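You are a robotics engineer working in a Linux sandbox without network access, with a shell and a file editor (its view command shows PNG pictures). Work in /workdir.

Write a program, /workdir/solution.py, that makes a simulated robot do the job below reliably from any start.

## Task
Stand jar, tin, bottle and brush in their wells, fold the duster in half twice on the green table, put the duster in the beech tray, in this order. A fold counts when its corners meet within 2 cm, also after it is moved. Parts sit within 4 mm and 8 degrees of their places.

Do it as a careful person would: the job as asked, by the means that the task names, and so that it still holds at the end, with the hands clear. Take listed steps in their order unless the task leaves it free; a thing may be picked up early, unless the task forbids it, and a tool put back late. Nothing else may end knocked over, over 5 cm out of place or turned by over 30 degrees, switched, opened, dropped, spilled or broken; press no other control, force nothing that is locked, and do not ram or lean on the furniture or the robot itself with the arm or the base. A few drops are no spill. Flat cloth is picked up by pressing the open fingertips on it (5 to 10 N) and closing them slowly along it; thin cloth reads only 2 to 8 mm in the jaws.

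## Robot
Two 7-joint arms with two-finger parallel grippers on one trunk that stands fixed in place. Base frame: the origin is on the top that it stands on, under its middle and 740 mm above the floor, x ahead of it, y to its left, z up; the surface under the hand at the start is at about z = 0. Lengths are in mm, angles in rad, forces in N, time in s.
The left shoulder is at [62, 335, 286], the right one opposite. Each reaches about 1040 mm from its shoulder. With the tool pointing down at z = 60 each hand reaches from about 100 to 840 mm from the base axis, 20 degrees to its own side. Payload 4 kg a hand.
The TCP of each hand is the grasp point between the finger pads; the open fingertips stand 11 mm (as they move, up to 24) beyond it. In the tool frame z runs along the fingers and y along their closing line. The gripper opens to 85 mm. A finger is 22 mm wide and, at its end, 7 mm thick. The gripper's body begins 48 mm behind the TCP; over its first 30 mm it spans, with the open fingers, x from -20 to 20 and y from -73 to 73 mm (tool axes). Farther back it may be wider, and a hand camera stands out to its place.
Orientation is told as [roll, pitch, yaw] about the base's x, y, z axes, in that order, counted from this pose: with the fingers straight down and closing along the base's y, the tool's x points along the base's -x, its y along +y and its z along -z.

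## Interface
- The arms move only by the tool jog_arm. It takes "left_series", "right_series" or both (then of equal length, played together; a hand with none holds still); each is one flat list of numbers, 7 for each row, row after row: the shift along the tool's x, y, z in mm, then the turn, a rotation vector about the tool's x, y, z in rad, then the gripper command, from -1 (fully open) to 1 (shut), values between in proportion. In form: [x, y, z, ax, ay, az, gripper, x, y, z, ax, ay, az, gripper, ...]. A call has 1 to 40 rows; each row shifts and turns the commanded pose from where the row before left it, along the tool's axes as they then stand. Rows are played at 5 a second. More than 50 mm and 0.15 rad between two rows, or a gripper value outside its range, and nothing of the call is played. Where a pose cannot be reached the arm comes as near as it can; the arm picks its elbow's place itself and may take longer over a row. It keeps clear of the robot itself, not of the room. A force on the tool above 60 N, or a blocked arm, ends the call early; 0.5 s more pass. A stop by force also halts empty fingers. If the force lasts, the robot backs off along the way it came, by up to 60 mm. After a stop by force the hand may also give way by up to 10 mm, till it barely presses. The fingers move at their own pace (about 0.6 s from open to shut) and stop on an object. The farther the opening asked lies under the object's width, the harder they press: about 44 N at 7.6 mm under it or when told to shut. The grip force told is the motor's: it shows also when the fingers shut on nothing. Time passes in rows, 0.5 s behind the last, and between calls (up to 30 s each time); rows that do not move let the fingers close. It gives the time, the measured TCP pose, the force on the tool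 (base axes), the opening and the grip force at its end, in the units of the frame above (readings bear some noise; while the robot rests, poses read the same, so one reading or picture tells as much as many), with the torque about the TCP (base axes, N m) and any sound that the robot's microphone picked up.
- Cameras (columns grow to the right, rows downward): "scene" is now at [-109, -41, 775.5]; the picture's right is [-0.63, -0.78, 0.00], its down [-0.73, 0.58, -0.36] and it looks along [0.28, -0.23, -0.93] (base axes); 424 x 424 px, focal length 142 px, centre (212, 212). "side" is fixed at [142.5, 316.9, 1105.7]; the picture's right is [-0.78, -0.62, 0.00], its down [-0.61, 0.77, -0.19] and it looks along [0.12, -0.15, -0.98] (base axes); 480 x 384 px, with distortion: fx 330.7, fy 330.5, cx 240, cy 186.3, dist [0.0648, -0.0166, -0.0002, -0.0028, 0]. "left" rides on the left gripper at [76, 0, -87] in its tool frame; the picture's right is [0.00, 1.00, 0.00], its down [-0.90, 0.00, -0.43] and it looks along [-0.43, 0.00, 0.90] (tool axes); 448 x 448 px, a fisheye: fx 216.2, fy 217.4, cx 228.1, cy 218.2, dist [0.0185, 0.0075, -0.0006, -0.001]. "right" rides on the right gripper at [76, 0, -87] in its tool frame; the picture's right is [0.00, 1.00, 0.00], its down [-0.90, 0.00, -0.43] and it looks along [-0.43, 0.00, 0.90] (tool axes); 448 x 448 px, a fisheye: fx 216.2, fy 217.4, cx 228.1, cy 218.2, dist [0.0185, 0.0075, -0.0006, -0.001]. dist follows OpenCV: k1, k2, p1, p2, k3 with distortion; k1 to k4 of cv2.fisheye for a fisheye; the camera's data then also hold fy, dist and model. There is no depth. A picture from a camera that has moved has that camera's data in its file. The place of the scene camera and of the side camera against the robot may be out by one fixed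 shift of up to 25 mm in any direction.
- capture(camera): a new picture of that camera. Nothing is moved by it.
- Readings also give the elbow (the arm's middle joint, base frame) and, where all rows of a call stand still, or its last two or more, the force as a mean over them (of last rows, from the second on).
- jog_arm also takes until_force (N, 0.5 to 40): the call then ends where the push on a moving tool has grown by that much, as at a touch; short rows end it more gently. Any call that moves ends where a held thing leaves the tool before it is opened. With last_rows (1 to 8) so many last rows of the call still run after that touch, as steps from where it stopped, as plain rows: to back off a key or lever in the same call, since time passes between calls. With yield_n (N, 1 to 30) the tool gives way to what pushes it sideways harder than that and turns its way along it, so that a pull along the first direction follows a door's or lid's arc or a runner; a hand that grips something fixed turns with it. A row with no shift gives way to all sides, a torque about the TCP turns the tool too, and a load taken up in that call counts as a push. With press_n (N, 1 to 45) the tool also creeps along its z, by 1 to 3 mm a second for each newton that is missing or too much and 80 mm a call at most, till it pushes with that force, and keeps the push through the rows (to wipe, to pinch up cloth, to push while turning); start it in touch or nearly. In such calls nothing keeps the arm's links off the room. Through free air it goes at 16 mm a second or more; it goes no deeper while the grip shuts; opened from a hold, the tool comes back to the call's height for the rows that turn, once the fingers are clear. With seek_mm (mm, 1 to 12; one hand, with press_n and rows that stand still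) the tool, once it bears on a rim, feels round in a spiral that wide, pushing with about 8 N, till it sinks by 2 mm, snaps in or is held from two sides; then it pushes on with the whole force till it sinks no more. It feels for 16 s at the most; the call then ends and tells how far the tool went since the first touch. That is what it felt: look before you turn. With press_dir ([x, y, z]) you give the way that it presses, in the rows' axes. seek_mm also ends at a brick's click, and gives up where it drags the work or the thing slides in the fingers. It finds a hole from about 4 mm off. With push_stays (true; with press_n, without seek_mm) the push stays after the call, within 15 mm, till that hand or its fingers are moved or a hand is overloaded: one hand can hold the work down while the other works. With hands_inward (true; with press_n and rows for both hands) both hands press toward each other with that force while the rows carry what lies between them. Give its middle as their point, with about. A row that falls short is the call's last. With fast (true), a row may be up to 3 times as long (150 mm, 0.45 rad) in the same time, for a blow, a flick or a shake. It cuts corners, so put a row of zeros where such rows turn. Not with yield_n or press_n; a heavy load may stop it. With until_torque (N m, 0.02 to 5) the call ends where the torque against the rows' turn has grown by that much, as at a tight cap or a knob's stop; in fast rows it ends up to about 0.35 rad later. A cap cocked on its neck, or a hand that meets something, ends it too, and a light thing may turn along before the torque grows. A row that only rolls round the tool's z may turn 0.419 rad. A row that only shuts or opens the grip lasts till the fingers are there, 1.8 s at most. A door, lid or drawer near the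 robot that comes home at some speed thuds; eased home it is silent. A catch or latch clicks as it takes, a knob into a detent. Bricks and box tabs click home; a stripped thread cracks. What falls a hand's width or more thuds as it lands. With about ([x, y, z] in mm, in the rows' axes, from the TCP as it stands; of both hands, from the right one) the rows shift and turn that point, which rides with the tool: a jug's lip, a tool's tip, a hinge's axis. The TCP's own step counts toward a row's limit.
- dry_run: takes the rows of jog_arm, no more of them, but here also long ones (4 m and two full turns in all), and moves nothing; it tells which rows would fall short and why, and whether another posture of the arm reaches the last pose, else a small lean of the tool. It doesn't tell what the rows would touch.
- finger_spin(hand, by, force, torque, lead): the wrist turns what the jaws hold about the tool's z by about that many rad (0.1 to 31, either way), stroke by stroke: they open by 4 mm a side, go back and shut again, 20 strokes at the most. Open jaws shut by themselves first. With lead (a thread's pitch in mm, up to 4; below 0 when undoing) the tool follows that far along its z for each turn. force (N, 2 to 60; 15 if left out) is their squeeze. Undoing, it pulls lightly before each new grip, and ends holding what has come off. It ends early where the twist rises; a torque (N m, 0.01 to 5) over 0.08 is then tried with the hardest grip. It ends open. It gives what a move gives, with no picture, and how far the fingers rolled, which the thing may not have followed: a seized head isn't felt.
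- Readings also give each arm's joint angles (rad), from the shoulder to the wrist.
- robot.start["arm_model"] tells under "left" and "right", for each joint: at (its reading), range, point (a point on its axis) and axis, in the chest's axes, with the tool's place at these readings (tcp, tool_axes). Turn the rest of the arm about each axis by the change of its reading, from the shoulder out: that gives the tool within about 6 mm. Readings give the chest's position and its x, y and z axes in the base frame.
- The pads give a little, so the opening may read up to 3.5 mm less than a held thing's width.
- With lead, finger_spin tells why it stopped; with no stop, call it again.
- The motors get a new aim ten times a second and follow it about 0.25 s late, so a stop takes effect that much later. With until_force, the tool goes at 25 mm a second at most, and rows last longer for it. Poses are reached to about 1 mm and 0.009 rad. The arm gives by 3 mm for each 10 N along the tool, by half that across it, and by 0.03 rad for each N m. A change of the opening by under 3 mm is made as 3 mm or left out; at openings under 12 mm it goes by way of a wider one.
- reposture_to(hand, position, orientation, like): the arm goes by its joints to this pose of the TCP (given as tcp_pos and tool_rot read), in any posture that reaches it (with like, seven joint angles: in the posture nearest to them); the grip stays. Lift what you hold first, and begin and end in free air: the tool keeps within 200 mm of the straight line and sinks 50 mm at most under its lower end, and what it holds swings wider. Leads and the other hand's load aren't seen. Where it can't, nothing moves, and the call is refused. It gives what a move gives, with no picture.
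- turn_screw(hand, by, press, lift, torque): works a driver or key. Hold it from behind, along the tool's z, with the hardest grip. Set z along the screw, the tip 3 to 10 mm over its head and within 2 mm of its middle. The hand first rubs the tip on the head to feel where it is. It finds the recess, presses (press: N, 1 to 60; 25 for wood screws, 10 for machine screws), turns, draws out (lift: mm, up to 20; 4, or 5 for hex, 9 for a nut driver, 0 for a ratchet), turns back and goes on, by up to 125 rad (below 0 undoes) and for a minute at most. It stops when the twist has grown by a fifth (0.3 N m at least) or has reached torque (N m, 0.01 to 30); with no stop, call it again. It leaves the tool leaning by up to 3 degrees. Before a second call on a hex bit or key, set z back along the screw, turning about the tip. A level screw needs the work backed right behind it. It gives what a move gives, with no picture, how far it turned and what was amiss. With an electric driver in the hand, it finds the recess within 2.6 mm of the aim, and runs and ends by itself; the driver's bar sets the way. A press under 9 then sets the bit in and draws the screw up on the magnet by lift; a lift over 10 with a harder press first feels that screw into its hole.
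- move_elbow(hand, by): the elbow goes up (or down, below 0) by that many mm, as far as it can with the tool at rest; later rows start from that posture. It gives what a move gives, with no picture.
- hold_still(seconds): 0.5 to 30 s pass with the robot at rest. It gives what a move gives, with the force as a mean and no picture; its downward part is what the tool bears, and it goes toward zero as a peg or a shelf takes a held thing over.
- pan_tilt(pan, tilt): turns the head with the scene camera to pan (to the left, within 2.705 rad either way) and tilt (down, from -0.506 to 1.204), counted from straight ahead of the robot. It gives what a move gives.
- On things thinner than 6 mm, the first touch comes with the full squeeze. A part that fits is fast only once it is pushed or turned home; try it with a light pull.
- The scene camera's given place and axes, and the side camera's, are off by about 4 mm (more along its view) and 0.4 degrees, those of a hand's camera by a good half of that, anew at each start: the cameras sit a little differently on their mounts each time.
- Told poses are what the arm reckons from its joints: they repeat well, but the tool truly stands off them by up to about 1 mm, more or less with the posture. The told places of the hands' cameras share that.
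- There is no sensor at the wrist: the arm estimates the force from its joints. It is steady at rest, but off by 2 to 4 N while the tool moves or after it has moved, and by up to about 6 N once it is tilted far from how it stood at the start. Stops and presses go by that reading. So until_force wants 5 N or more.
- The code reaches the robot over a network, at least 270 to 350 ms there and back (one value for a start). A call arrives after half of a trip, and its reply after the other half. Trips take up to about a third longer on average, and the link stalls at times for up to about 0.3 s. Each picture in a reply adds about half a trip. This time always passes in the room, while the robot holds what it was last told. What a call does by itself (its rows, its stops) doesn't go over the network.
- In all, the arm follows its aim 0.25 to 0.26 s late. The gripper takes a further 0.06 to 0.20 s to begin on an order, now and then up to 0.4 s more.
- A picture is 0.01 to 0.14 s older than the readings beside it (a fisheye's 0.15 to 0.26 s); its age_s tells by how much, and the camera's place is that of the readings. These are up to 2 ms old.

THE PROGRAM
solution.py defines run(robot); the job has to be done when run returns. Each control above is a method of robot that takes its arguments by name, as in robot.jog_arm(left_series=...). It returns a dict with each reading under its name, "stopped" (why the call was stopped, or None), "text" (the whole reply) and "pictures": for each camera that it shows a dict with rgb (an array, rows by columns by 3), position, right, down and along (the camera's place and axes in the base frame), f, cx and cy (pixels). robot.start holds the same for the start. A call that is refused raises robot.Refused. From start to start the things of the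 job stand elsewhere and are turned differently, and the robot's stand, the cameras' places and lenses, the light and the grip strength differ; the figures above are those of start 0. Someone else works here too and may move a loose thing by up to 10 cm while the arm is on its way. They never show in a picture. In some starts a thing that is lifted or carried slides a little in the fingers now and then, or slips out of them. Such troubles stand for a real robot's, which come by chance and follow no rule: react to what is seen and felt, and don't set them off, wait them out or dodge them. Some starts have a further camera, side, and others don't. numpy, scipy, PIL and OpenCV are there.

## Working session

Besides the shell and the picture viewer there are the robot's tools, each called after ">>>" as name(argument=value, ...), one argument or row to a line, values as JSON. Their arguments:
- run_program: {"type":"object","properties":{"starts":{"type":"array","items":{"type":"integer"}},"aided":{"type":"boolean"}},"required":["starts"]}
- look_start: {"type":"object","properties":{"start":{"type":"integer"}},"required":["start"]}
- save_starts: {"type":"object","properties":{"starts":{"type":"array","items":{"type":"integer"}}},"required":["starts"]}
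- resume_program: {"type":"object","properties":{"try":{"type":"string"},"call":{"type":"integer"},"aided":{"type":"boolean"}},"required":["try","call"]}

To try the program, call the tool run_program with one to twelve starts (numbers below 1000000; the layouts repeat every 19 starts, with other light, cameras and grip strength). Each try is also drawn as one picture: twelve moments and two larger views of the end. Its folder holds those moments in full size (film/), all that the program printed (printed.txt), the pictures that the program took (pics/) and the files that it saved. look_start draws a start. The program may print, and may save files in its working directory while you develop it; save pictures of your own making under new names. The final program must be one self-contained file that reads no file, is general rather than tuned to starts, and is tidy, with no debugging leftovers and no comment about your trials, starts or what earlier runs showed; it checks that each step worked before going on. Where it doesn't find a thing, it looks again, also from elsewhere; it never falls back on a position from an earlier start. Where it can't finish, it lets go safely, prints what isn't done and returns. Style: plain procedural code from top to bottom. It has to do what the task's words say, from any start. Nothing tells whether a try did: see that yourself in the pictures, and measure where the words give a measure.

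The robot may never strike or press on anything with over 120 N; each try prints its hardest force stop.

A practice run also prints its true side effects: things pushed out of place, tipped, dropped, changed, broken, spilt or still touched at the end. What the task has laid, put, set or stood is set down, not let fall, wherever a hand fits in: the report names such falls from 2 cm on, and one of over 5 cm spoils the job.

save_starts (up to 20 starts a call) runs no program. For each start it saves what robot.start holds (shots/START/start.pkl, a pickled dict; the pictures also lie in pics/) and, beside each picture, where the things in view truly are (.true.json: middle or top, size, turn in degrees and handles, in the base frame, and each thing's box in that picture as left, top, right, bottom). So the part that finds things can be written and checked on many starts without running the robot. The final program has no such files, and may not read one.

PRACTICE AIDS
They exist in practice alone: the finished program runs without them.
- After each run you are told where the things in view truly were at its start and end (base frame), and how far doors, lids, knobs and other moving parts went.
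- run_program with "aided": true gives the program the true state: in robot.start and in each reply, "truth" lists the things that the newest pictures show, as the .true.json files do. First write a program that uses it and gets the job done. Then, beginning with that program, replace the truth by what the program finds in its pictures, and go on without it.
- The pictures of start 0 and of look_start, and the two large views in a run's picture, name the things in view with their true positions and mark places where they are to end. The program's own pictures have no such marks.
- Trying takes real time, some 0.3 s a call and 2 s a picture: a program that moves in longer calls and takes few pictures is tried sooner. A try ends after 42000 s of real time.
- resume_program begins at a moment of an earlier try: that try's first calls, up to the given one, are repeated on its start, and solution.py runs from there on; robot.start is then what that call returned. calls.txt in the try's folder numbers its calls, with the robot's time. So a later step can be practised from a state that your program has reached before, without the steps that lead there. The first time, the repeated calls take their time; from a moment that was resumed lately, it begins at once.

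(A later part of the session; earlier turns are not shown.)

```bash
cd /workdir; cat src/i_duster.py; cat src/g_duster_sight.py
```

```text
# ---------------------------------------------------------------- spreading, folding and putting away

# How two hands lift and lay the cloth: the distance between them, the cloth's width and hanging length, the run of the
# lay, how far they draw back as they lift, how far the wrists lean apart and trail, and how deep the fingertips press.
SPREAD = dict(span=206.0, width=DUSTER, hang=DUSTER - 32, run=DUSTER + 60, draw=90.0, apart=0.0, trail=0.45, depth=1.0)
FIRST_FOLD = dict(span=278.0, width=DUSTER, hang=150.0, run=255.0, draw=0.0, apart=0.0, trail=0.0, depth=1.0)
SECOND_FOLD = dict(span=117.0, width=DUSTER / 2, hang=150.0, run=255.0, draw=0.0, apart=0.25, trail=0.0, depth=2.5)
# A pinch creases the cloth, so it keeps this far from the crosses.
CORNER_CLEARANCE = 30.0


def flat_square(sight):
    """The four crosses in their order round the duster if it lies flat, else None."""
    if len(sight["crosses"]) < 4:
        return None
    places = np.array([cross[1] for cross in sight["crosses"][:4]])
    places = places[np.argsort(angle_of(places - places.mean(0)))]
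    sides, diagonals = norm(places - np.roll(places, 1, 0)), norm(places[:2] - places[2:])
    print("square", sides.round(), diagonals.round())  # DEBUG
    return places if np.abs(sides - CROSSES_APART).max() < 9 and abs(diagonals[0] - diagonals[1]) < 14 else None


def clear_part(sight, trace):
    """The part of a trace that is neither near its ends nor near a corner."""
    clear = np.all([norm(trace - cross[1]) > CORNER_CLEARANCE for cross in sight["crosses"]] + [np.ones(len(trace))], 0)
    usable = 5 + np.flatnonzero(clear[5:-5])
    return trace[usable[0]:usable[-1] + 1] if len(usable) else trace[:0]


def edge_holds(sight):
    """Pairs of points that seem to lie on one edge, best first: (cost, points, their ways to each other, span)."""
    pairs = []
    for trace in sight["traces"]:
        part = clear_part(sight, trace)
        excess = max(len(part) - int(SPREAD["span"] / 4), 0) // 2
        part = part[excess:len(part) - excess]
        if len(part) > 27:
            span = 4.0 * (len(part) - 1)
            inwards = unit(part[8] - part[0]), unit(part[-9] - part[-1])
            pairs.append(((SPREAD["span"] - span) / 50, (part[0], part[-1]), inwards, span))
    for (score_a, a, arms_a), (score_b, b, arms_b) in itertools.combinations(sight["crosses"], 2):
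        line = unit(b - a)
        inwards = arms_a[np.argmax(arms_a @ line)], arms_b[np.argmax(arms_b @ -line)]
        points = a + inwards[0] * CORNER_CLEARANCE, b + inwards[1] * CORNER_CLEARANCE
        straight = min(inwards[0] @ line, inwards[1] @ -line)
        if 110 < norm(points[1] - points[0]) < SPREAD["span"] + 10 and straight > 0.75:
            pairs.append((2.4 - score_a - score_b + 4 * (1 - straight), points, inwards, SPREAD["span"]))
    return sorted(((cost + DICE.uniform(0, 0.4), *rest) for cost, *rest in pairs), key=lambda pair: pair[0])


def loose_ends(sight):
    """Points to lift the duster by, and their costs: best are those on a stripe and far from its middle."""
    inner = at_height(sight["points"][ndimage.binary_erosion(sight["mask"], iterations=6)][::25])
    parts = [clear_part(sight, trace) for trace in sight["traces"]]
    ends = [part[index] for part in parts if len(part) for index in (0, -1)]
    ends += [place + way * CORNER_CLEARANCE for _, place, ways in sight["crosses"] for way in ways]
    points = np.concatenate([inner, np.reshape(ends, (-1, 3))])
    costs = (np.arange(len(points)) < len(inner)) - norm(points - sight["box"][0]) / 200
    return points, costs + DICE.uniform(0, 0.4, len(points))


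def plan_spread(sight):
    """The best plan to open the duster further with both hands."""
    def next_cost(ends, ways):
        middles = ends - ways * CROSSES_APART / 2
        return np.minimum(*(line_cost(middles, line, FIRST_FOLD) for line in (ways, across(ways))))

    best = {"cost": np.inf}
    for cost, points, inwards, span in edge_holds(sight)[:4]:
        if cost + 0.3 < best["cost"]:
            side = across(unit(points[1] - points[0]))
            body = side * np.sign(side @ (at_height(sight["points"][sight["mask"]].mean(0)) - np.mean(points, 0)))
            plan = plan_pair(points, inwards, body, dict(SPREAD, span=span, apart=0.25 * (span < 160)), next_cost)
            print("edge", round(span), round(cost, 2), round(plan["cost"], 2))  # DEBUG
            best = min(best, dict(plan, cost=plan["cost"] + cost), key=lambda option: option["cost"])
    return best


def release_duster():
    """After a mishap: set the cloth down and lift the hands clear."""
    shut = [hand for hand in HANDS if arm[hand, "opening"] < 1]
    if shut:
        expect_duster(np.mean([pose_of(hand)[0] for hand in shut], 0))
    if any(holds(hand) for hand in shut):
        let_go(shut)
    for hand in HANDS:
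        move(hand, (at_height(pose_of(hand)[0], max(pose_of(hand)[0][2], 160)), pose_of(hand)[1]), opening=PINCH_OPENING)


def spread_duster():
    """Work the duster until it lies flat. Gives its four crosses."""
    for _ in range(14):
        try:
            sight = look_at_duster()
            square = flat_square(sight)
            if square is not None:
                return square
            plan = plan_spread(sight)
            if plan["cost"] < 8:
                lift_and_lay(plan)
            else:
                hang_and_lay(*loose_ends(sight))
        except Trouble as trouble:
            print(f"Looking again: {trouble}.")
            release_duster()
    raise Trouble("the duster could not be spread")


def plan_fold(lines, bias, style, next_cost):
    """The cloth is to hang from one of these middle lines, so that its halves fall together, and be laid down like that.

    The half that comes to lie on top gains length as it is laid, so it is given less by `bias`.
    """
    plans = []
    for (a, b), sign in itertools.product(lines, (1, -1)):
        line = unit(b - a)
        upper = across(line) * sign
        plans.append(plan_pair((a + upper * bias, b + upper * bias), (line, -line), upper, dict(style, span=norm(b - a)), next_cost))
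    plan = min(plans, key=lambda option: option["cost"])
    if plan["cost"] > 8:
        raise Trouble("the hands cannot fold the duster where it lies")
    return plan


def plan_first_fold(square, bias):
    def next_cost(ends, ways):
        return line_cost(ends - ways * DUSTER / 4, ways, SECOND_FOLD)

    lines = []
    for corners in (square, np.roll(square, 1, 0)):
        a, b = corners[:2].mean(0), corners[2:].mean(0)
        lines.append((a - 6 * unit(b - a), b + 6 * unit(b - a)))
    return plan_fold(lines, bias, FIRST_FOLD, next_cost)


def plan_second_fold(line, bias):
    def next_cost(ends, ways):
        return reach_cost("left", ends) + 2 * lying_cost((ends - ways * DUSTER / 4)[:, None])

    return plan_fold([line], bias, SECOND_FOLD, next_cost)


def half_fold(sight):
    """Measure the duster after the first fold. Gives the two points of its middle line at which to pinch."""
    pairs = [(a[1], b[1], a[2].sum(0) + b[2].sum(0)) for a, b in itertools.combinations(sight["crosses"], 2)
             if abs(norm(a[1] - b[1]) - CROSSES_APART) < 10]
    if not pairs:
        raise Trouble("the first fold has no straight open edge")
    a, b, body = pairs[0]
    along = unit(b - a)
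    inward = across(along) * np.sign(across(along) @ body)
    middle = (a + b) / 2
    depths = [extent(sight, middle + along * s, inward) for s in (-100, 0, 100)]
    hems = [extent(sight, middle + along * s, -inward) for s in (-100, 0, 100)]
    ends = [[extent(sight, middle + inward * s, along * sign) for sign in (-1, 1)] for s in (25, 95)]
    print("half", round(norm(b - a)), np.round(depths, 1), np.round(hems, 1), np.round(ends).tolist())  # DEBUG
    shifts = [(far - near) / 2 for near, far in ends]
    return (middle + along * shifts[0] + inward * (max(0, 2 * (depths[1] - 131)) - HEM + 18),
            middle + along * shifts[1] + inward * (depths[1] - 22))


def tray_edges():
    box = scene["solids"]["tray"][0]
    return np.concatenate([box_edges((*box[:2], *np.subtract(box[2:], wall)), TRAY_TOP) for wall in (0, 10)])


def look_at_tray():
    """Look straight down on the tray and fit its rim."""
    for _ in range(3):
        middle = scene["solids"]["tray"][0][0]
        view = look_at(middle + UP * TRAY_TOP, 320, [hand for hand in HANDS if (hand, "mount") in scene])
        find_tray([view], middle, 300)
        middle, angle = scene["solids"]["tray"][0][:2]
        contrast, shift, swing = snap(view, tray_edges(), middle, 10.0, 0.06)
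        print("tray", round(contrast, 2), (middle + shift).round(), round(math.degrees(angle + swing), 1))  # DEBUG
        if contrast > 0.6:
            scene["solids"]["tray"] = (middle + shift, angle + swing, *TRAY_SIZE), TRAY_TOP
            return
    raise Trouble("the tray cannot be made out")


def fold_edge(sight, way):
    """The middle of the quartered duster's edge that lies about in this direction, and that edge's outward direction."""
    middle, angle = sight["box"][:2]
    outward = max(heading(angle + np.arange(4) * np.pi / 2), key=lambda each: each @ way)
    return middle + outward * extent(sight, middle, outward, 60.0), outward


def carry_to_tray(edge, outward, inset, width):
    """Pinch the folded duster at the middle of its thick edge, and lay it in the tray."""
    tray, angle = scene["solids"]["tray"][0][:2]
    hang, options = DUSTER / 2 - 10, []
    for hand, spin, quarter in itertools.product(HANDS, (-np.pi / 2, np.pi / 2), range(4)):
        way = heading(angle + quarter * np.pi / 2)
        take = pinching(hand, edge - outward * inset, angle_of(outward) + spin)
        tips = laying_tips(tray + way * (DUSTER / 4 - 12), way, hang, 230.0) + UP * np.array([26, 26, 22, 14, 8, TRAY_FLOOR])[:, None]
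        path = holding(hand, tips, np.full(len(tips), angle_of(way) + spin))
        hem = at_height(tips[:3, None] + across(way) * np.linspace(-80, 80, 5)[:, None], 20.0).reshape(-1, 3)
        spins = wrap(angle_of(way) + spin - angle_of(tips - SHOULDER[hand]))
        cost = (hand_cost(hand, take) + footing_cost(take) + np.max(strain(hand, path) + tight(room_gap(hand, path), 10, 50))
                + 0.03 * np.max(spins ** 2) + 2 * (lean_of(path[1][-1]) @ way) ** 2 + 0.3 * norm(lean_of(path[1][-1])) ** 2
                + tight(things_gap(hem, ("duster", "board", "tray")), 0, 25) + tight(feet_gap(hem).min(), -10, 30))
        options.append((cost, hand, take, path, way))
    cost, hand, take, path, way = min(options, key=lambda option: option[0])
    print("to tray", hand, round(cost, 2), way.round(2), lean_of(path[1][-1]).round(2))  # DEBUG
    if cost > 5:
        raise Trouble("no hand can take the duster from there to the tray")
    pinch({hand: take}, 1.0, width)
    heights = np.linspace(60, hang + 130, 5)
    inward = np.linspace(tips_of(take), edge - outward * DUSTER / 4, 5)
    carry({hand: holding(hand, at_height(inward, heights), np.full(5, facing_of(take[1])))}, 25)
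    over = holding(hand, at_height(tips_of(path)[0], heights[-1]), np.array(facing_of(path[1][0])))
    travel(hand, over, lowest=min(over[0][2], pose_of(hand)[0][2]), step=30)
    carry({hand: path}, 20)
    let_go([hand])
    expect_duster(tray)
    return way


# ---------------------------------------------------------------- seeing the duster

# The duster is a square with a white stripe along each edge; near each corner two stripes cross.
DUSTER, HEM = 310.0, 22.0
CROSSES_APART = DUSTER - 2 * HEM
STRIPE_ANGLES = np.radians(np.arange(0, 180, 5))


def slid(image, offset):
    """The image of a 2 mm grid, read at this offset from each of its points."""
    matrix = np.float32([[1, 0, offset[1] / 2], [0, 1, offset[0] / 2]])
    return cv2.warpAffine(image, matrix, image.shape[::-1], flags=cv2.INTER_LINEAR | cv2.WARP_INVERSE_MAP)


def read_at(sight, image, points):
    """The values of one of the sight's images at these points."""
    return sample(image, (np.asarray(points) - sight["points"][0, 0])[..., 1::-1] / 2)


def stripes_of(rgb, blue):
    """For each direction, how surely each point lies on a white stripe with blue cloth beside it."""
    red = np.log(rgb[..., 0] + 6)
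    warmth = red - np.log(rgb[..., 2] + 6)
    maps = []
    for way in heading(STRIPE_ANGLES):
        lines = [sum(slid(image, way * s) for s in (-4, 0, 4)) / 3 for image in (red, warmth, blue)]
        reds, warmths, blues = ([slid(line, across(way) * s) for s in (-10, 10)] for line in lines)
        maps.append(np.clip((lines[0] - np.maximum(*reds)) / 0.3, 0, 1) * np.maximum(*blues)
                    * np.clip((lines[1] - np.minimum(*warmths) - 0.1) / 0.2, 0, 1) * above(-lines[1], -0.25, 0.05))
    return np.array(maps, np.float32)


def follow_stripe(sight, ridges, point, angle):
    """Points along the stripe from this point on, in this direction, 4 mm apart."""
    turns, asides = (a.ravel() for a in np.meshgrid(np.radians([0, -5, 5, -10, 10, -15, 15]), [0, -1, 1]))
    points, last_seen = [point], 0
    while len(points) - last_seen < 6 and len(points) < 85:
        ways = heading(angle + turns)
        steps = points[-1] + 4 * ways + across(ways) * asides[:, None]
        row, column = np.clip((steps - sight["points"][0, 0])[:, :2].T / 2, 0, len(sight["points"]) - 1)
        layer = np.round((angle + turns) / STRIPE_ANGLES[1]) % len(STRIPE_ANGLES)
        scores = ndimage.map_coordinates(ridges, [layer, row, column], order=1)
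        best = np.argmax(scores - 0.25 * np.abs(turns) - 0.01 * np.abs(asides)) if scores.max() > 0.33 else 0
        points.append(steps[best])
        angle += turns[best] / 2
        if scores[best] > 0.33:
            last_seen = len(points) - 1
    return points[:last_seen + 1]


def straight_part(trace):
    """The longest part of a trace that keeps to one direction."""
    ways = unit(trace[4:] - trace[:-4])
    for count in range(min(len(ways), int(DUSTER / 4) - 2), 0, -1):
        for first in range(len(ways) - count + 1):
            part = trace[first:first + count + 4]
            if (ways[first:first + count] @ unit(part[-1] - part[0])).min() > 0.85:
                return part
    return trace


def traces_of(sight):
    """The visible pieces of stripe, longest first, each as a row of points 4 mm apart."""
    ridges = np.array([cv2.GaussianBlur(layer, (0, 0), 1.3) for layer in sight["stripes"]])
    strength = ridges.max(0) * ndimage.binary_dilation(sight["mask"], iterations=3)
    unused, traces = np.ones_like(strength), []
    for _ in range(30):
        index = np.unravel_index(np.argmax(strength * unused), strength.shape)
        if strength[index] * unused[index] < 0.55:
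            break
        angle = np.angle(np.sum(ridges[(slice(None), *index)] ** 2 * np.exp(2j * STRIPE_ANGLES))) / 2
        point = at_height(sight["points"][index])
        trace = follow_stripe(sight, ridges, point, angle + np.pi)[::-1] + follow_stripe(sight, ridges, point, angle)[1:]
        trace = straight_part(np.array(trace))
        if len(trace) > 10 and read_at(sight, unused, trace).mean() > 0.4 and read_at(sight, strength, trace).mean() > 0.55:
            traces.append(trace)
        for near in (point, *trace):
            cv2.circle(unused, tuple(int(v) for v in np.round((near - sight["points"][0, 0])[1::-1] / 2)), 4, 0, -1)
    return sorted(traces, key=len, reverse=True)


def crosses_of(sight):
    """The corners that lie open, best first: (score, the cross's place, the two directions of its long arms)."""
    stripes, count = sight["stripes"], len(STRIPE_ANGLES)
    arms = []
    for index, way in enumerate(heading(np.r_[STRIPE_ANGLES, STRIPE_ANGLES + np.pi])):
        exact = stripes[index % count]
        loose = ndimage.maximum_filter(np.max([stripes[(index + turn_by) % count] for turn_by in (-2, 0, 2)], 0), 3)
        long_arm = (slid(loose, way * 30) + slid(loose, way * 44)) / 2
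        arms.append((slid(exact, way * -14) + 0.02) * (slid(exact, way * 14) + 0.02) * (0.15 + 0.85 * long_arm)
                    * (1 - 0.8 * slid(exact, way * -36)))
    scores = np.array([(arms[index] * arms[(index + count // 2) % (2 * count)]) ** 0.25 for index in range(2 * count)])
    best, turns = scores.max(0) * sight["mask"], scores.argmax(0)
    crosses = []
    while best.max() > 0.5 and len(crosses) < 5:
        index = np.unravel_index(np.argmax(best), best.shape)
        distance = norm(sight["points"] - sight["points"][index])
        weights = np.maximum(best - 0.6 * best[index], 0) * (distance < 7)
        way = heading(turns[index] * np.pi / count)
        crosses.append((float(best[index]), at_height(np.tensordot(weights, sight["points"], 2) / weights.sum()),
                        np.array([way, across(way)])))
        best = best * (distance > 18)
    return crosses


def read_duster(view, middle, z=3.0):
    """What a view shows of the duster: its outline, its stripes and its open corners. None if it is not there."""
    points = grid(middle, 320, 2, z)
    pixels = project(view, points)
    seen = sample(view["free"], pixels) > 0.9
    blue = (sample(view["blue"], pixels) * (seen & (box_distance(points, scene["table"]) < 80))).astype(np.float32)
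    sight = {"points": points, "view": view, "stripes": stripes_of(sample(view["rgb"], pixels), blue)}
    disc = cv2.getStructuringElement(cv2.MORPH_ELLIPSE, (9, 9))
    mask = cv2.morphologyEx(cv2.medianBlur((blue > 0.5).astype(np.uint8), 3), cv2.MORPH_CLOSE, disc)
    sight["mask"] = mask = ndimage.binary_fill_holes(largest_part(mask))
    sight["area"] = 4.0 * mask.sum() / DUSTER ** 2
    if sight["area"] < 0.05:
        return None
    sight["whole"] = seen[ndimage.binary_dilation(mask, iterations=3)].all() and not (mask[[0, -1]].any() or mask[:, [0, -1]].any())
    sight["outline"] = at_height(points[mask & ~ndimage.binary_erosion(mask)])
    centre, size, degrees = cv2.minAreaRect(sight["outline"][:, :2].astype(np.float32))
    sight["box"] = at_height(centre), math.radians(degrees), *size
    sight["crosses"], sight["traces"] = crosses_of(sight), traces_of(sight)
    return sight


def look_at_duster(distance=400.0):
    """Look straight down on all of the duster."""
    sight = None
    for attempt in range(4):
        middle = scene["solids"]["duster"][0][0]
        sight = read_duster(look_at(middle, distance + 40 * attempt, [hand for hand in HANDS if (hand, "mount") in scene]), middle)
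        if sight is None:
            find_duster(sweep_table(), scene["table"][0], 750)
            continue
        scene["solids"]["duster"] = sight["box"], 60.0
        if sight["whole"] and norm(sight["box"][0] - middle) < distance / 4:
            break
    if sight is None:
        raise Trouble("the duster cannot be made out")
    report(sight)  # DEBUG
    return sight


def extent(sight, start, way, breadth=30.0):
    """How far the duster reaches from a point along a direction."""
    lines = start + across(way) * np.linspace(-breadth / 2, breadth / 2, 7)[:, None, None] + way * np.arange(0.5, 330)[:, None]
    return read_at(sight, sight["mask"].astype(np.float32), lines).sum(-1).mean()
```

```bash
cd /workdir; cat src/a_geometry.py src/b_model.py src/c_motion.py
```

```text
"""Stand four things in their wells, fold the duster twice and lay it in the tray.

Lengths are in mm, angles in rad, places in the robot's base frame.
A pose is a pair: the TCP and the matrix of the tool's axes.
"""
import itertools
import math

import cv2
import numpy as np
from scipy import ndimage
from scipy.optimize import least_squares, minimize
from scipy.spatial.transform import Rotation

HANDS = ("left", "right")
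OTHER = {"left": "right", "right": "left"}
SIDE = {"left": 1, "right": -1}
UP = np.array([0.0, 0.0, 1.0])
TOOL_DOWN = np.diag([-1.0, 1.0, -1.0])

# The robot: shoulders, the lengths of upper arm, forearm and hand, and balls (x, y, z, radius) that cover the head's mast.
SHOULDER = {"left": np.array([60.0, 330.0, 286.0]), "right": np.array([60.0, -330.0, 286.0])}
UPPER_ARM, FOREARM, HAND = 420.8, 314.3, 309.5
MAST = np.array([[0, 0, 20, 54], [45, 0, 90, 42], [0, 0, 80, 48], [-55, 0, 90, 42], [-110, 0, 100, 48], [-100, 0, 750, 80]]
                + [[8 - 0.19 * z, 0, z, 32] for z in range(140, 700, 40)])
CAMERA_AT = np.array([76.0, 0.0, -87.0])
NO_LOAD = np.zeros((0, 3))

# What the program knows while it runs: the robot's state and the things that it has found.
arm = {}
scene = {}


class Trouble(Exception):
    """A step did not work."""


# ---------------------------------------------------------------- geometry

def norm(v):
    return np.linalg.norm(v, axis=-1)


def unit(v):
    v = np.asarray(v, float)
    return v / (norm(v)[..., None] + 1e-12)


def at_height(p, z=0.0):
    """The points p, set to the height z."""
    p = np.asarray(p, float)
    return np.concatenate([p[..., :2], np.zeros_like(p[..., :1]) + np.asarray(z)[..., None]], -1)


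def heading(angle):
    """The level unit vector at this angle from the base's x."""
    return np.stack([np.cos(angle), np.sin(angle), np.zeros_like(angle, float)], -1)


def angle_of(v):
    return np.arctan2(v[..., 1], v[..., 0])


def across(v):
    """v turned a quarter turn to the left."""
    return np.cross(UP, v)


def wrap(angle):
    return (angle + np.pi) % (2 * np.pi) - np.pi


def turn(vector):
    """The matrices of these rotation vectors."""
    vector = np.asarray(vector, float)
    return Rotation.from_rotvec(vector.reshape(-1, 3)).as_matrix().reshape(vector.shape + (3,))


def turn_between(a, b):
    """The rotation vector, in a's axes, that takes the axes a to the axes b."""
    return Rotation.from_matrix(a.T @ b).as_rotvec()


def tool_axes(facing, lean=(0.0, 0.0, 0.0)):
    """Tool axes with the camera toward the angle `facing` and the wrist leaning along the level vector `lean`."""
    x = heading(np.asarray(facing, float))
    upright = np.stack([x, -across(x), np.zeros_like(x) - UP], -1)
    return turn(across(np.asarray(lean, float))) @ upright


def tip_length(opening):
    """How far the fingertips stand beyond the TCP."""
    return 24.0 - 13.0 * (opening / 85.0) ** 2.3


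def tip_pose(tips, axes, opening=0.0):
    """The pose that brings the point between the fingertips to `tips`."""
    return tips - axes[..., 2] * tip_length(opening), axes


def box_distance(points, box):
    """The level distance of points from a box (middle, angle, length, width); below 0 inside."""
    middle, angle, length, width = box
    offset = np.asarray(points)[..., :2] - middle[:2]
    along = np.abs(offset @ heading(angle)[:2]) - length / 2
    beside = np.abs(offset @ across(heading(angle))[:2]) - width / 2
    return np.hypot(np.maximum(along, 0), np.maximum(beside, 0)) + np.minimum(np.maximum(along, beside), 0)


# ---------------------------------------------------------------- the arms' shape and reach

def elbow_and_wrist(hand, pose):
    """Where elbow and wrist stand at this pose when the elbow is up."""
    position, axes = pose
    wrist = position - HAND * axes[..., 2]
    span = np.clip(norm(wrist - SHOULDER[hand]), 150.0, UPPER_ARM + FOREARM - 0.1)[..., None]
    toward = unit(wrist - SHOULDER[hand])
    along = (UPPER_ARM ** 2 - FOREARM ** 2 + span ** 2) / (2 * span)
    upward = unit(UP - toward * toward[..., 2:])
    return SHOULDER[hand] + toward * along + upward * np.sqrt(np.maximum(UPPER_ARM ** 2 - along ** 2, 0)), wrist


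def joint_angles(hand, pose):
    """The seven joint angles at this pose when the elbow is up."""
    elbow, wrist = elbow_and_wrist(hand, pose)
    bearing = angle_of(wrist - SHOULDER[hand])
    outward = heading(bearing)
    upper, fore = elbow - SHOULDER[hand], unit(wrist - elbow)
    lift = np.arctan2(np.sum(upper * outward, -1), upper[..., 2])
    slope = np.arctan2(np.sum(fore * outward, -1), fore[..., 2]) % (2 * np.pi)
    frame = np.stack([np.cross(across(outward), fore), across(outward), fore], -2)
    local = frame @ (pose[1] * [-1, -1, 1])
    bend = np.arccos(np.clip(local[..., 2, 2], -1, 1))
    twist = np.arctan2(local[..., 1, 2], local[..., 0, 2])
    roll = np.arctan2(local[..., 2, 1], -local[..., 2, 0])
    back = np.abs(twist) > np.pi / 2
    twist, bend, roll = wrap(twist + np.pi * back), np.where(back, -bend, bend), wrap(roll + np.pi * back)
    side = SIDE[hand]
    return np.stack([-side * bearing, lift, 0 * lift, slope - lift, side * twist, bend, side * roll], -1)


def strain(hand, pose):
    """0 for a pose that the arm holds with ease, 1 and more for one that it should not try."""
    position, axes = pose
    elbow, wrist = elbow_and_wrist(hand, pose)
    span = norm(wrist - SHOULDER[hand])
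    bearing = angle_of(wrist - SHOULDER[hand])
    bend = np.arccos(np.clip(np.sum(unit(wrist - elbow) * axes[..., 2], -1), -1, 1))
    spin = np.abs(wrap(facing_of(axes) - bearing))
    limits = [(span - 670) / 52, (310 - span) / 52, (bend - 1.65) / 0.3, (spin - 2.2) / 0.55,
              (np.abs(bearing) - 2.0) / 0.5, (200 - norm((wrist - SHOULDER[hand])[..., :2])) / 70,
              (160 - norm((position - SHOULDER[hand])[..., :2])) / 45]
    return np.maximum(np.max(limits, axis=0), 0) ** 2


def lean_of(axes):
    """The level vector along which the wrist leans, as long as the lean's angle."""
    back = -axes[..., 2]
    return unit(at_height(back)) * np.arccos(np.clip(back[..., 2:], -1, 1))


def facing_of(axes):
    """The angle toward which the camera would stand if the tool did not lean."""
    back, x = -axes[..., 2], axes[..., 0]
    return angle_of(x - back * x[..., 2:] / (1 + back[..., 2:]))


def arm_balls(hand, pose):
    """Balls that cover the arm at this pose: their middles and radii."""
    position, axes = pose
    elbow, wrist = elbow_and_wrist(hand, pose)
    shoulder = SHOULDER[hand] + 0 * wrist
    links = [shoulder - UP * z for z in (240, 160, 80)]
    links += [shoulder + (elbow - shoulder) * s for s in np.linspace(0, 1, 6)]
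    links += [elbow + (wrist - elbow) * s for s in (0.25, 0.5, 0.75, 1)]
    parts = np.array([[0, 0, -245, 46], [0, 0, -180, 42], [0, 0, -120, 40], [80, 0, -101, 22], [62, 25, -155, 26],
                      [62, -25, -155, 26], [-40, 0, -101, 24], [0, 44, -62, 28], [0, -44, -62, 28], [0, 0, 0, 24]], float)
    middles = np.concatenate([np.stack(links, -2), in_base(pose, parts[:, :3])], -2)
    return middles, np.concatenate([np.full(len(links), 50.0), parts[:, 3]])


def in_base(pose, points):
    """Points of the tool's frame in the base frame."""
    return pose[0][..., None, :] + points @ np.swapaxes(pose[1], -1, -2)


def distances(these, those):
    """The distance of each of these points from each of those."""
    squares = np.sum(these ** 2, -1)[..., :, None] + np.sum(those ** 2, -1)[..., None, :]
    return np.sqrt(np.maximum(squares - 2 * these @ np.swapaxes(those, -1, -2), 0))


def arm_gap(hand, pose, other_pose):
    """The least gap between this arm and the other one."""
    mine, my_radii = arm_balls(hand, pose)
    theirs, their_radii = arm_balls(OTHER[hand], other_pose)
    return np.min(distances(mine, theirs) - my_radii[:, None] - their_radii, axis=(-1, -2))


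def room_gap(hand, pose):
    """The least gap between the arm and the mast, its own foot, or the room beyond the table's back and ends."""
    middles, radii = arm_balls(hand, pose)
    middle, angle, length, width = scene["table"]
    front = -across(heading(angle))
    gaps = [np.min(distances(middles, MAST[:, :3]) - MAST[:, 3], -1) - radii,
            (middles - middle) @ front + width / 2 + 30 - radii,
            length / 2 + 280 - np.abs((middles - middle) @ heading(angle)) - radii]
    own = norm((middles[..., 13:, :] - SHOULDER[hand])[..., :2]) - 50 - radii[13:]
    return np.minimum(np.min(gaps, axis=(0, -1)), np.min(own, -1))


def feet_gap(points):
    """The level distance of points from the feet of the arms and of the mast."""
    return np.min([norm((points - foot)[..., :2]) - 55 for foot in (*SHOULDER.values(), MAST[0, :3], MAST[3, :3])], 0)


def hand_hull(opening):
    """Points all over the outside of the hand, in the tool's frame; the fingertips come first."""
    half, tip = opening / 2, tip_length(opening)
    outline = [(half, tip, 11), (half + 7, tip, 11), (half + 8, tip - 18, 11), (half + 13, tip - 35, 14),
               (half + 30, tip - 45, 17), (half / 2 + 52, -52, 17), (72, -78, 17), (half, tip - 35, 17),
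               (20, -48, 20), (0, -48, 20), (38, -105, 20)]
    points = [(x * a, y * b, z) for y, z, x in outline for a in (-1, 1) for b in (-1, 1)]
    parts = [(65, 12, -84), (98, 12, -96), (88, 12, -120), (55, 16, -82), (-56, 18, -82), (-56, 18, -121),
             (82, 46, -138), (82, 46, -172), (40, 46, -138)]
    points += [(x, y * b, z) for x, y, z in parts for b in (-1, 0, 1)]
    points += [(46 * math.cos(a), 46 * math.sin(a), z) for a in np.arange(8) * np.pi / 4 for z in (-150, -200, -250)]
    return np.array(points, float)


def things_gap(points, leave_out=()):
    """The least gap between these points and the things on the table."""
    gap = np.full(points.shape[:-1], 300.0)
    for name, (box, height) in scene["solids"].items():
        if name not in leave_out:
            level, above = box_distance(points, box), points[..., 2] - height
            if name == "tray":
                level = np.maximum(level, -5 - level)
            outside = np.hypot(np.maximum(level, 0), np.maximum(above, 0))
            gap = np.minimum(gap, outside + np.minimum(np.maximum(level, above), 0))
    return gap.min(-1)


def tight(gap, least, ample):
    """0 for an ample gap, 1 and more for one that is too small."""
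    return np.maximum((ample - gap) / (ample - least), 0) ** 2


def pose_cost(hand, pose):
    """How hard a pose is for one arm while the other is parked; from 1 on it should not be tried."""
    return (strain(hand, pose) + tight(room_gap(hand, pose), 15, 60)
            + tight(arm_gap(hand, pose, scene["park"][OTHER[hand]]), 25, 80))


# ---------------------------------------------------------------- motion

def note(reply):
    """Keep the readings of a reply."""
    arm["readings"] = reply
    for hand in HANDS:
        axes = Rotation.from_euler("xyz", reply[hand + "_tool_rot"]).as_matrix() @ TOOL_DOWN
        arm[hand, "pose"] = np.array(reply[hand + "_tcp_pos"], float), axes
    return reply


def pose_of(hand):
    return arm[hand, "pose"]


def aim_of(hand):
    """The pose from which the next row counts: it differs from the true one while the hand presses."""
    return arm.get((hand, "aim"), pose_of(hand))


def opening_of(hand):
    return arm["readings"][hand + "_opening"]


def shifted(pose, shift):
    return pose[0] + shift, pose[1]


def rows_along(paths, openings, step):
    """Cut the hands' paths into rows of equal number."""
    rows = {hand: [] for hand in paths}
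    now = {hand: aim_of(hand) + (arm[hand, "opening"],) for hand in paths}
    for index in range(len(next(iter(paths.values())))):
        goal = {hand: tuple(paths[hand][index]) + (openings[hand][index],) for hand in paths}
        turns = {hand: turn_between(now[hand][1], goal[hand][1]) for hand in paths}
        count = max(max(1, math.ceil(norm(goal[hand][0] - now[hand][0]) / step), math.ceil(norm(turns[hand]) / 0.14))
                    for hand in paths)
        for hand in paths:
            for part in range(count):
                axes = now[hand][1] @ turn(turns[hand] * part / count)
                opening = now[hand][2] + (goal[hand][2] - now[hand][2]) * (part + 1) / count
                rows[hand].append([*((goal[hand][0] - now[hand][0]) / count @ axes), *(turns[hand] / count),
                                   np.clip(1 - opening / 42.5, -1, 1)])
        now = goal
    return rows


def jog(paths, openings=None, step=45.0, pressing=False, **options):
    """Take the hands through their lists of poses together. Tells whether they got to the end."""
    if openings is None:
        openings = {hand: [arm[hand, "opening"]] * len(paths[hand]) for hand in paths}
    rows = rows_along(paths, openings, step)
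    arrived = True
    for first in range(0, len(next(iter(rows.values()))), 40):
        series = {hand + "_series": [float(v) for row in rows[hand][first:first + 40] for v in row] for hand in rows}
        reply = note(arm["robot"].jog_arm(**series, **options))
        for hand in rows:
            arm[hand, "opening"] = 42.5 * (1 - series[hand + "_series"][-1])
            arm.pop((hand, "aim"), None)
        if reply["stopped"] or "out of reach" in reply["text"]:
            arrived = False
            break
    if arrived and pressing:
        for hand in paths:
            arm[hand, "aim"] = tuple(paths[hand][-1])
    return arrived


def move(hand, *poses, opening=None, **options):
    """Take one hand through these poses in straight lines."""
    opening = arm[hand, "opening"] if opening is None else opening
    arm[hand, "opening"] = opening
    return jog({hand: poses}, **options)


def set_opening(hand, opening, rows=1):
    """Open or shut a hand where it stands."""
    return move(hand, *[aim_of(hand)] * rows, opening=opening)


def to_polar(hand, pose):
    """A pose as seen from the arm's foot: bearing, radius, height, lean outward and sideways, spin."""
    offset = at_height(pose[0] - SHOULDER[hand])
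    bearing, lean = angle_of(offset), lean_of(pose[1])
    return np.array([bearing, norm(offset), pose[0][2], lean @ heading(bearing), lean @ across(heading(bearing)),
                     wrap(facing_of(pose[1]) - bearing)])


def from_polar(hand, polar):
    bearing, radius, height, outward, sideways, spin = np.moveaxis(np.asarray(polar, float), -1, 0)
    way = heading(bearing)
    lean = way * outward[..., None] + across(way) * sideways[..., None]
    return at_height(SHOULDER[hand] + way * radius[..., None], height), tool_axes(bearing + spin, lean)


def polar_ends(hand, goal):
    """The present pose and the goal in polar terms, with the spins counted as the wrist joint counts them."""
    start, end = to_polar(hand, aim_of(hand)), to_polar(hand, goal)
    present = -SIDE[hand] * arm["readings"][hand + "_joint angles"][6]
    start[5] = present + wrap(start[5] - present)
    wrist_bearing = angle_of(elbow_and_wrist(hand, goal)[1] - SHOULDER[hand])
    wanted = wrap(facing_of(goal[1]) - wrist_bearing)
    end[5] = wanted + wrap(end[5] - wanted)
    return start, end


def polar_path(hand, stations):
    """Poses along curves round the arm's foot through these polar stations."""
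    polars = []
    for a, b in zip(stations, stations[1:]):
        positions, axes = from_polar(hand, np.linspace(a, b, 11))
        length = max(norm(np.diff(positions, axis=0)).max() / 44,
                     max(norm(turn_between(p, q)) for p, q in zip(axes, axes[1:])) / 0.135)
        polars += list(np.linspace(a, b, 1 + max(1, math.ceil(10 * length)))[1:])
    return from_polar(hand, np.array(polars))


def way_to(hand, goal, opening, lowest):
    """Poses along a low way to the goal that keeps the hand, and what it holds, clear of everything."""
    start, end = polar_ends(hand, goal)
    hull = np.concatenate([hand_hull(arm[hand, "opening"] if opening is None else opening), arm[hand, "load"]])
    ways = []
    for floor in (lowest, lowest + 25, lowest + 50, lowest + 80, lowest + 120):
        first, last = (np.r_[s[:2], max(s[2], floor), s[3:]] for s in (start, end))
        for radius, rise in ((None, 0), (300, 0), (400, 0), (520, 0), (300, 120), (400, 120), (520, 120)):
            between = [first + (last - first) * s for s in (0.2, 0.8) if radius]
            stations = [first, *(np.r_[s[0], radius, s[2] + rise, s[3:]] for s in between), last]
            path = polar_path(hand, [first] + stations)
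            points = in_base(path, hull)
            cost = np.max(strain(hand, path) + tight(room_gap(hand, path), 15, 60)
                          + tight(arm_gap(hand, path, pose_of(OTHER[hand])), 25, 80)
                          + 3 * tight(np.minimum(things_gap(points), points[..., 2].min(-1)), 5, 16))
            ways.append((max(cost, 0.4) + 0.2 * bool(radius) + floor / 1000, stations))
            if cost < 0.4:
                break
    stations = min(ways, key=lambda way: way[0])[1]
    return zip(*polar_path(hand, [start] + [s for s in stations if norm(s - start) > 0 and norm(s - end) > 0] + [end]))


def travel(hand, goal, opening=None, lowest=150.0, step=45.0):
    """Swing a hand to a pose. If a joint is at its end, sort the joints out and go on."""
    for attempt in range(3):
        if attempt or wrist_is_flipped(hand):
            sort_joints(hand)
        if move(hand, *way_to(hand, goal, opening, lowest), opening=opening, step=step):
            raise_elbow(hand, 130)
            return
        if arm["readings"]["stopped"]:
            raise Trouble(f"the {hand} hand was stopped on its way: {arm['readings']['stopped']}")
    raise Trouble(f"the {hand} hand cannot get there")


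def wrist_is_flipped(hand):
    twist, bend = arm["readings"][hand + "_joint angles"][4:6]
    return abs(twist) > 2.1 and bend < -0.3


def sort_joints(hand):
    """Bring the arm back to its usual posture, at a high pose with the wrist nearly straight, where that takes little room."""
    present = to_polar(hand, pose_of(hand))
    polars = np.array([[present[0] + swing, radius, 300, -lean, 0, np.clip(present[5], -1, 1)]
                       for swing in (0, -0.4, 0.4, -0.8, 0.8) for radius in range(380, 601, 20) for lean in np.arange(0.3, 1.2, 0.05)])
    poses = from_polar(hand, polars)
    costs = (strain(hand, poses) + tight(room_gap(hand, poses), 60, 150) + 4 * np.abs(joint_angles(hand, poses)[:, 5] - 0.25)
             + tight(arm_gap(hand, poses, pose_of(OTHER[hand])), 60, 150) + 0.2 * np.abs(polars[:, 0] - present[0]))
    pose = from_polar(hand, polars[np.argmin(costs)])
    move(hand, *way_to(hand, pose, None, 250.0))
    print("sort", hand, arm["readings"][hand + "_joint angles"])  # DEBUG
    reposture(hand, pose)
    print("sorted", hand, arm["readings"][hand + "_joint angles"])  # DEBUG


def raise_elbow(hand, slack):
    """Bring the elbow back up if it has swung aside by more than `slack`."""
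    stray = elbow_and_wrist(hand, pose_of(hand))[0] - arm["readings"][hand + "_elbow"]
    if norm(stray) > slack and stray[2] > 6:
        note(arm["robot"].move_elbow(hand=hand, by=float(stray[2])))


def reposture(hand, goal):
    """Go to a pose in free air by the joints, ending with the elbow up."""
    angles = Rotation.from_matrix(goal[1] @ TOOL_DOWN).as_euler("xyz")
    try:
        note(arm["robot"].reposture_to(hand=hand, position=goal[0].tolist(), orientation=angles.tolist(),
                                       like=joint_angles(hand, goal).tolist()))
    except arm["robot"].Refused as refusal:
        raise Trouble(f"the {hand} hand cannot get there: {refusal}") from refusal
    arm.pop((hand, "aim"), None)


def choose_parks():
    """Give each arm a high pose on its own side that is out of the other's way."""
    scene["park"] = {}
    for hand in HANDS:
        bearings = SIDE[hand] * np.arange(1.6, -0.1, -0.1)
        poses = from_polar(hand, [[bearing, 300, 330, 0, 0, 0] for bearing in bearings])
        gaps = room_gap(hand, poses)
        best = int(np.argmax(gaps >= min(100, gaps.max())))
        scene["park"][hand] = poses[0][best], poses[1][best]


def park(hand):
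    if norm(pose_of(hand)[0] - scene["park"][hand][0]) > 20:
        travel(hand, scene["park"][hand])
        raise_elbow(hand, 70)


def go(hand, goal, **options):
    """Travel to a pose with the other arm parked."""
    park(OTHER[hand])
    travel(hand, goal, **options)
```

>>> resume_program(
  try="035_start11",
  call=147,
  aided=true,
)

```text
start 11: the program ran to its end; ended at 528 s after 38 calls; force stops 0; side effects: none; picture: runs/045_start11/film.png
truly, at the start (base frame, mm): oak holder middle [202.0, 147.0, 14.0], turned -98.0 degrees; beeswax jar middle [367.0, 343.0, 27.0], turned -50.0 degrees; polish tin middle [367.0, 101.0, 43.0], turned 75.0 degrees; oil bottle middle [447.0, 40.0, 15.0], turned -172.0 degrees; stubby brush middle [394.0, 178.0, 53.0], turned -104.0 degrees; duster middle [140.0, 775.0, 23.0], its own corners [[94.0, 778.0, 1.0], [145.0, 854.0, 5.0], [211.0, 844.0, 2.0], [98.0, 695.0, 4.0]], 17% lying open; green table top [115.0, 260.0, 0.0], turned 90.0 degrees; beech tray top [399.0, 795.0, 4.0], turned 92.0 degrees; polish board middle [389.0, 184.0, 4.0], turned 94.0 degrees; beech tray middle [399.0, 795.0, 13.0], turned 92.0 degrees
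truly, at the end (base frame, mm): oak holder middle [203.0, 147.0, 14.0], turned -98.0 degrees; beeswax jar middle [212.0, 215.0, 35.0], turned 76.0 degrees; polish tin middle [205.0, 161.0, 43.0], turned 111.0 degrees; oil bottle middle [198.0, 112.0, 50.0], turned 174.0 degrees; stubby brush middle [192.0, 69.0, 53.0], turned -82.0 degrees; duster middle [368.0, -144.0, 3.0], its own corners [[298.0, -302.0, 1.0], [292.0, -297.0, 1.0], [290.0, 14.0, 10.0], [297.0, 11.0, 1.0]], 53% lying open; green table top [115.0, 260.0, 0.0], turned 90.0 degrees; beech tray top [399.0, 795.0, 4.0], turned 92.0 degrees; polish board middle [389.0, 184.0, 4.0], turned 94.0 degrees
! pinch ['left', 'right'] [2.3, 2.3] [2.3, 2.3]
! air (18,-154,z33) (-6,-152,z37) (-10,156,z29) (-2,150,z32) [2.3, 2.3]
! laid {} (2,-159,z1) (-3,-155,z1) (-4,158,z9) (5,156,z1) [2.3, 2.3]
! laid {'trail': 0.6} (3,-158,z1) (-7,-152,z1) (-5,155,z7) (9,156,z1) [2.3, 2.3]
! laid {'trail': 0.6, 'low': 25.0} (3,-158,z1) (-8,-152,z1) (-4,156,z8) (8,154,z1) [2.3, 2.3]
! laid {'low': 30.0} (0,-159,z1) (-8,-155,z1) (-1,159,z8) (9,155,z1) [2.3, 2.3]
! laid {'run': 200.0} (2,-160,z1) (-6,-154,z1) (-4,158,z8) (8,156,z1) [2.3, 2.3]
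! laid {'trail': 0.6} (4,-159,z1) (-6,-153,z1) (-4,158,z7) (6,155,z1) [2.3, 2.3]
! opened (4,-158,z1) (-2,-154,z1) (-4,158,z10) (3,154,z1) [14.4, 14.4]
! released (4,-158,z1) (-2,-154,z1) (-4,158,z10) (3,154,z1) [14.4, 14.4]
```

View /workdir/runs/045_start11/crops.png

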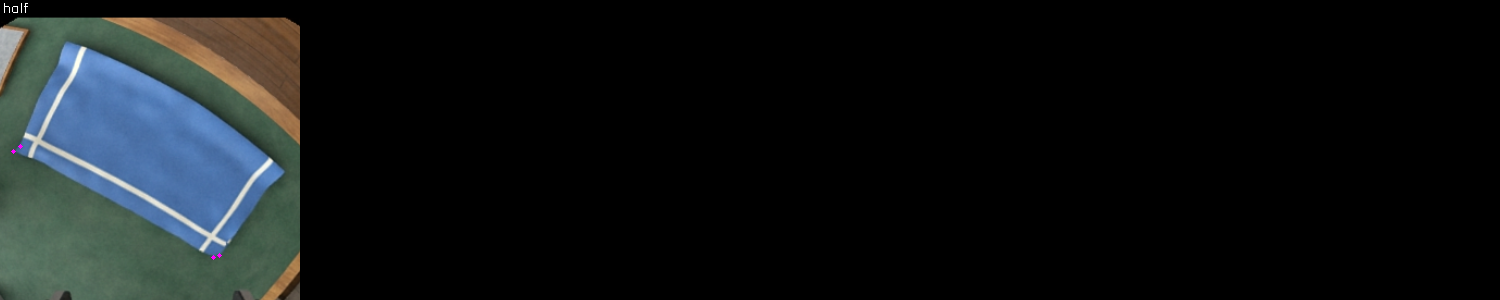

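```bash
cd /workdir; tail -5 runs/045_start11/calls.txt | cut -c1-200; ls runs/045_start11; cat dev/x11.py; cat runs/045_start11/log.txt | tail
```

```text
181 519.8 s move_elbow
182 524.2 s jog_arm
183 524.6 s capture
184 526.8 s jog_arm
185 527.2 s capture
calls.txt
crops.png
film
film.png
log.txt
pics
printed.txt
s001.png
s011.png
solution.py
v001.pkl
v002.pkl
v003.pkl
v004.pkl
v005.pkl
v006.pkl
v007.pkl
v008.pkl
v009.pkl
v010.pkl
v011.pkl
v012.pkl
def film(tag,edge,inward,kind,inset,width,depth,anchor=0.,hand='left'):
    point=edge+inward*inset
    f=min([angle_of(inward)+s for s in ((0,np.pi) if kind=='along' else (np.pi/2,-np.pi/2))],key=lambda f:abs(wrap(f-1.0)))
    axes=pinching(hand,point,np.array(f))[1]
    at=lambda h,o: tip_pose(point-inward*anchor*o/2+UP*(h+11*abs(axes[2,0])),axes,o)
    eye=edge+inward*10+UP*10
    travel(hand,at(70,width),opening=width,lowest=90.)
    observe2(eye)
    move(hand,at(14,width)); jog({hand:[at(-depth,width)]*2},pressing=True,step=8.)
    def S(t): shot(f'{tag} {t} o{opening_of(hand)} F{arm["readings"][hand+"_contact_force"][2]:.0f}','right',eye,42)
    S('down')
    for shares in ((.9,.8,.7,.6),(.5,.4,.3,.3),(0.,0.,0.)):
        jog({hand:[at(-depth+0.6*(1-s),width*s) for s in shares]},{hand:[width*s for s in shares]},pressing=True); S(str(shares[-1]))
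    jog({hand:[at(-depth+h,0.) for h in (4,8,22)]}); S('up')
    let_go([hand])
def observe2(eye):
    frm=np.array([0,-1.,0]); axes=tool_axes(angle_of(frm),frm*1.3); pose=(eye-axes[:,2]*175-axes@CAMERA_AT,axes)
    if pose_of('right')[0][2]>200: travel('right',shifted(pose,UP*70+frm*40),opening=85.)
    move('right',pose); scene['park']['right']=pose_of('right')
def run(robot):
    spy=resume(robot,'041_start11',7); spy.quiet=True
    sight=look_at_duster(340.); mid,along,inward,L,W=half_frame(sight); scene['solids'].pop('duster'); along=along*-np.sign(along[1])
    p=mid+along*40; edge=p-inward*extent(sight,p,-inward)
    end=mid+along*extent(sight,mid,along)
    park('right')
    film('along',end,-along,'along',8,38,2.5)
    film('scoop',edge,inward,'scoop',40,54,2.,1.)
    p=mid-along*50; edge=p-inward*extent(sight,p,-inward)
    film('scoop sym',edge,inward,'scoop',20,70,2.,0.)
   [18] jog_arm t=479.1 ['right hand out of reach, approached as far as the arm can: row 9 (row 9: the arm would meet the other arm; short by 8.0 mm and 0.017 rad)']
! laid {'trail': 0.6, 'low': 25.0} (3,-158,z1) (-8,-152,z1) (-4,156,z8) (8,154,z1) [2.3, 2.3]
! laid {'low': 30.0} (0,-159,z1) (-8,-155,z1) (-1,159,z8) (9,155,z1) [2.3, 2.3]
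! laid {'run': 200.0} (2,-160,z1) (-6,-154,z1) (-4,158,z8) (8,156,z1) [2.3, 2.3]
   [27] jog_arm t=505.8 ['right hand out of reach, approached as far as the arm can: row 9 (row 9: the arm would meet the other arm; short by 5.0 mm and 0.017 rad)']
! laid {'trail': 0.6} (4,-159,z1) (-6,-153,z1) (-4,158,z7) (6,155,z1) [2.3, 2.3]
! opened (4,-158,z1) (-2,-154,z1) (-4,158,z10) (3,154,z1) [14.4, 14.4]
! released (4,-158,z1) (-2,-154,z1) (-4,158,z10) (3,154,z1) [14.4, 14.4]
sight v011 t=524 area 0.53 whole True [(1.02, [316.0, -275.0]), (1.02, [314.0, -9.0])]
   true [[298.0, -302.0, 1.0], [292.0, -297.0, 1.0], [290.0, 14.0, 10.0], [297.0, 11.0, 1.0]] 0.53 gaps [8, 316, 311, 313, 308, 12]
```

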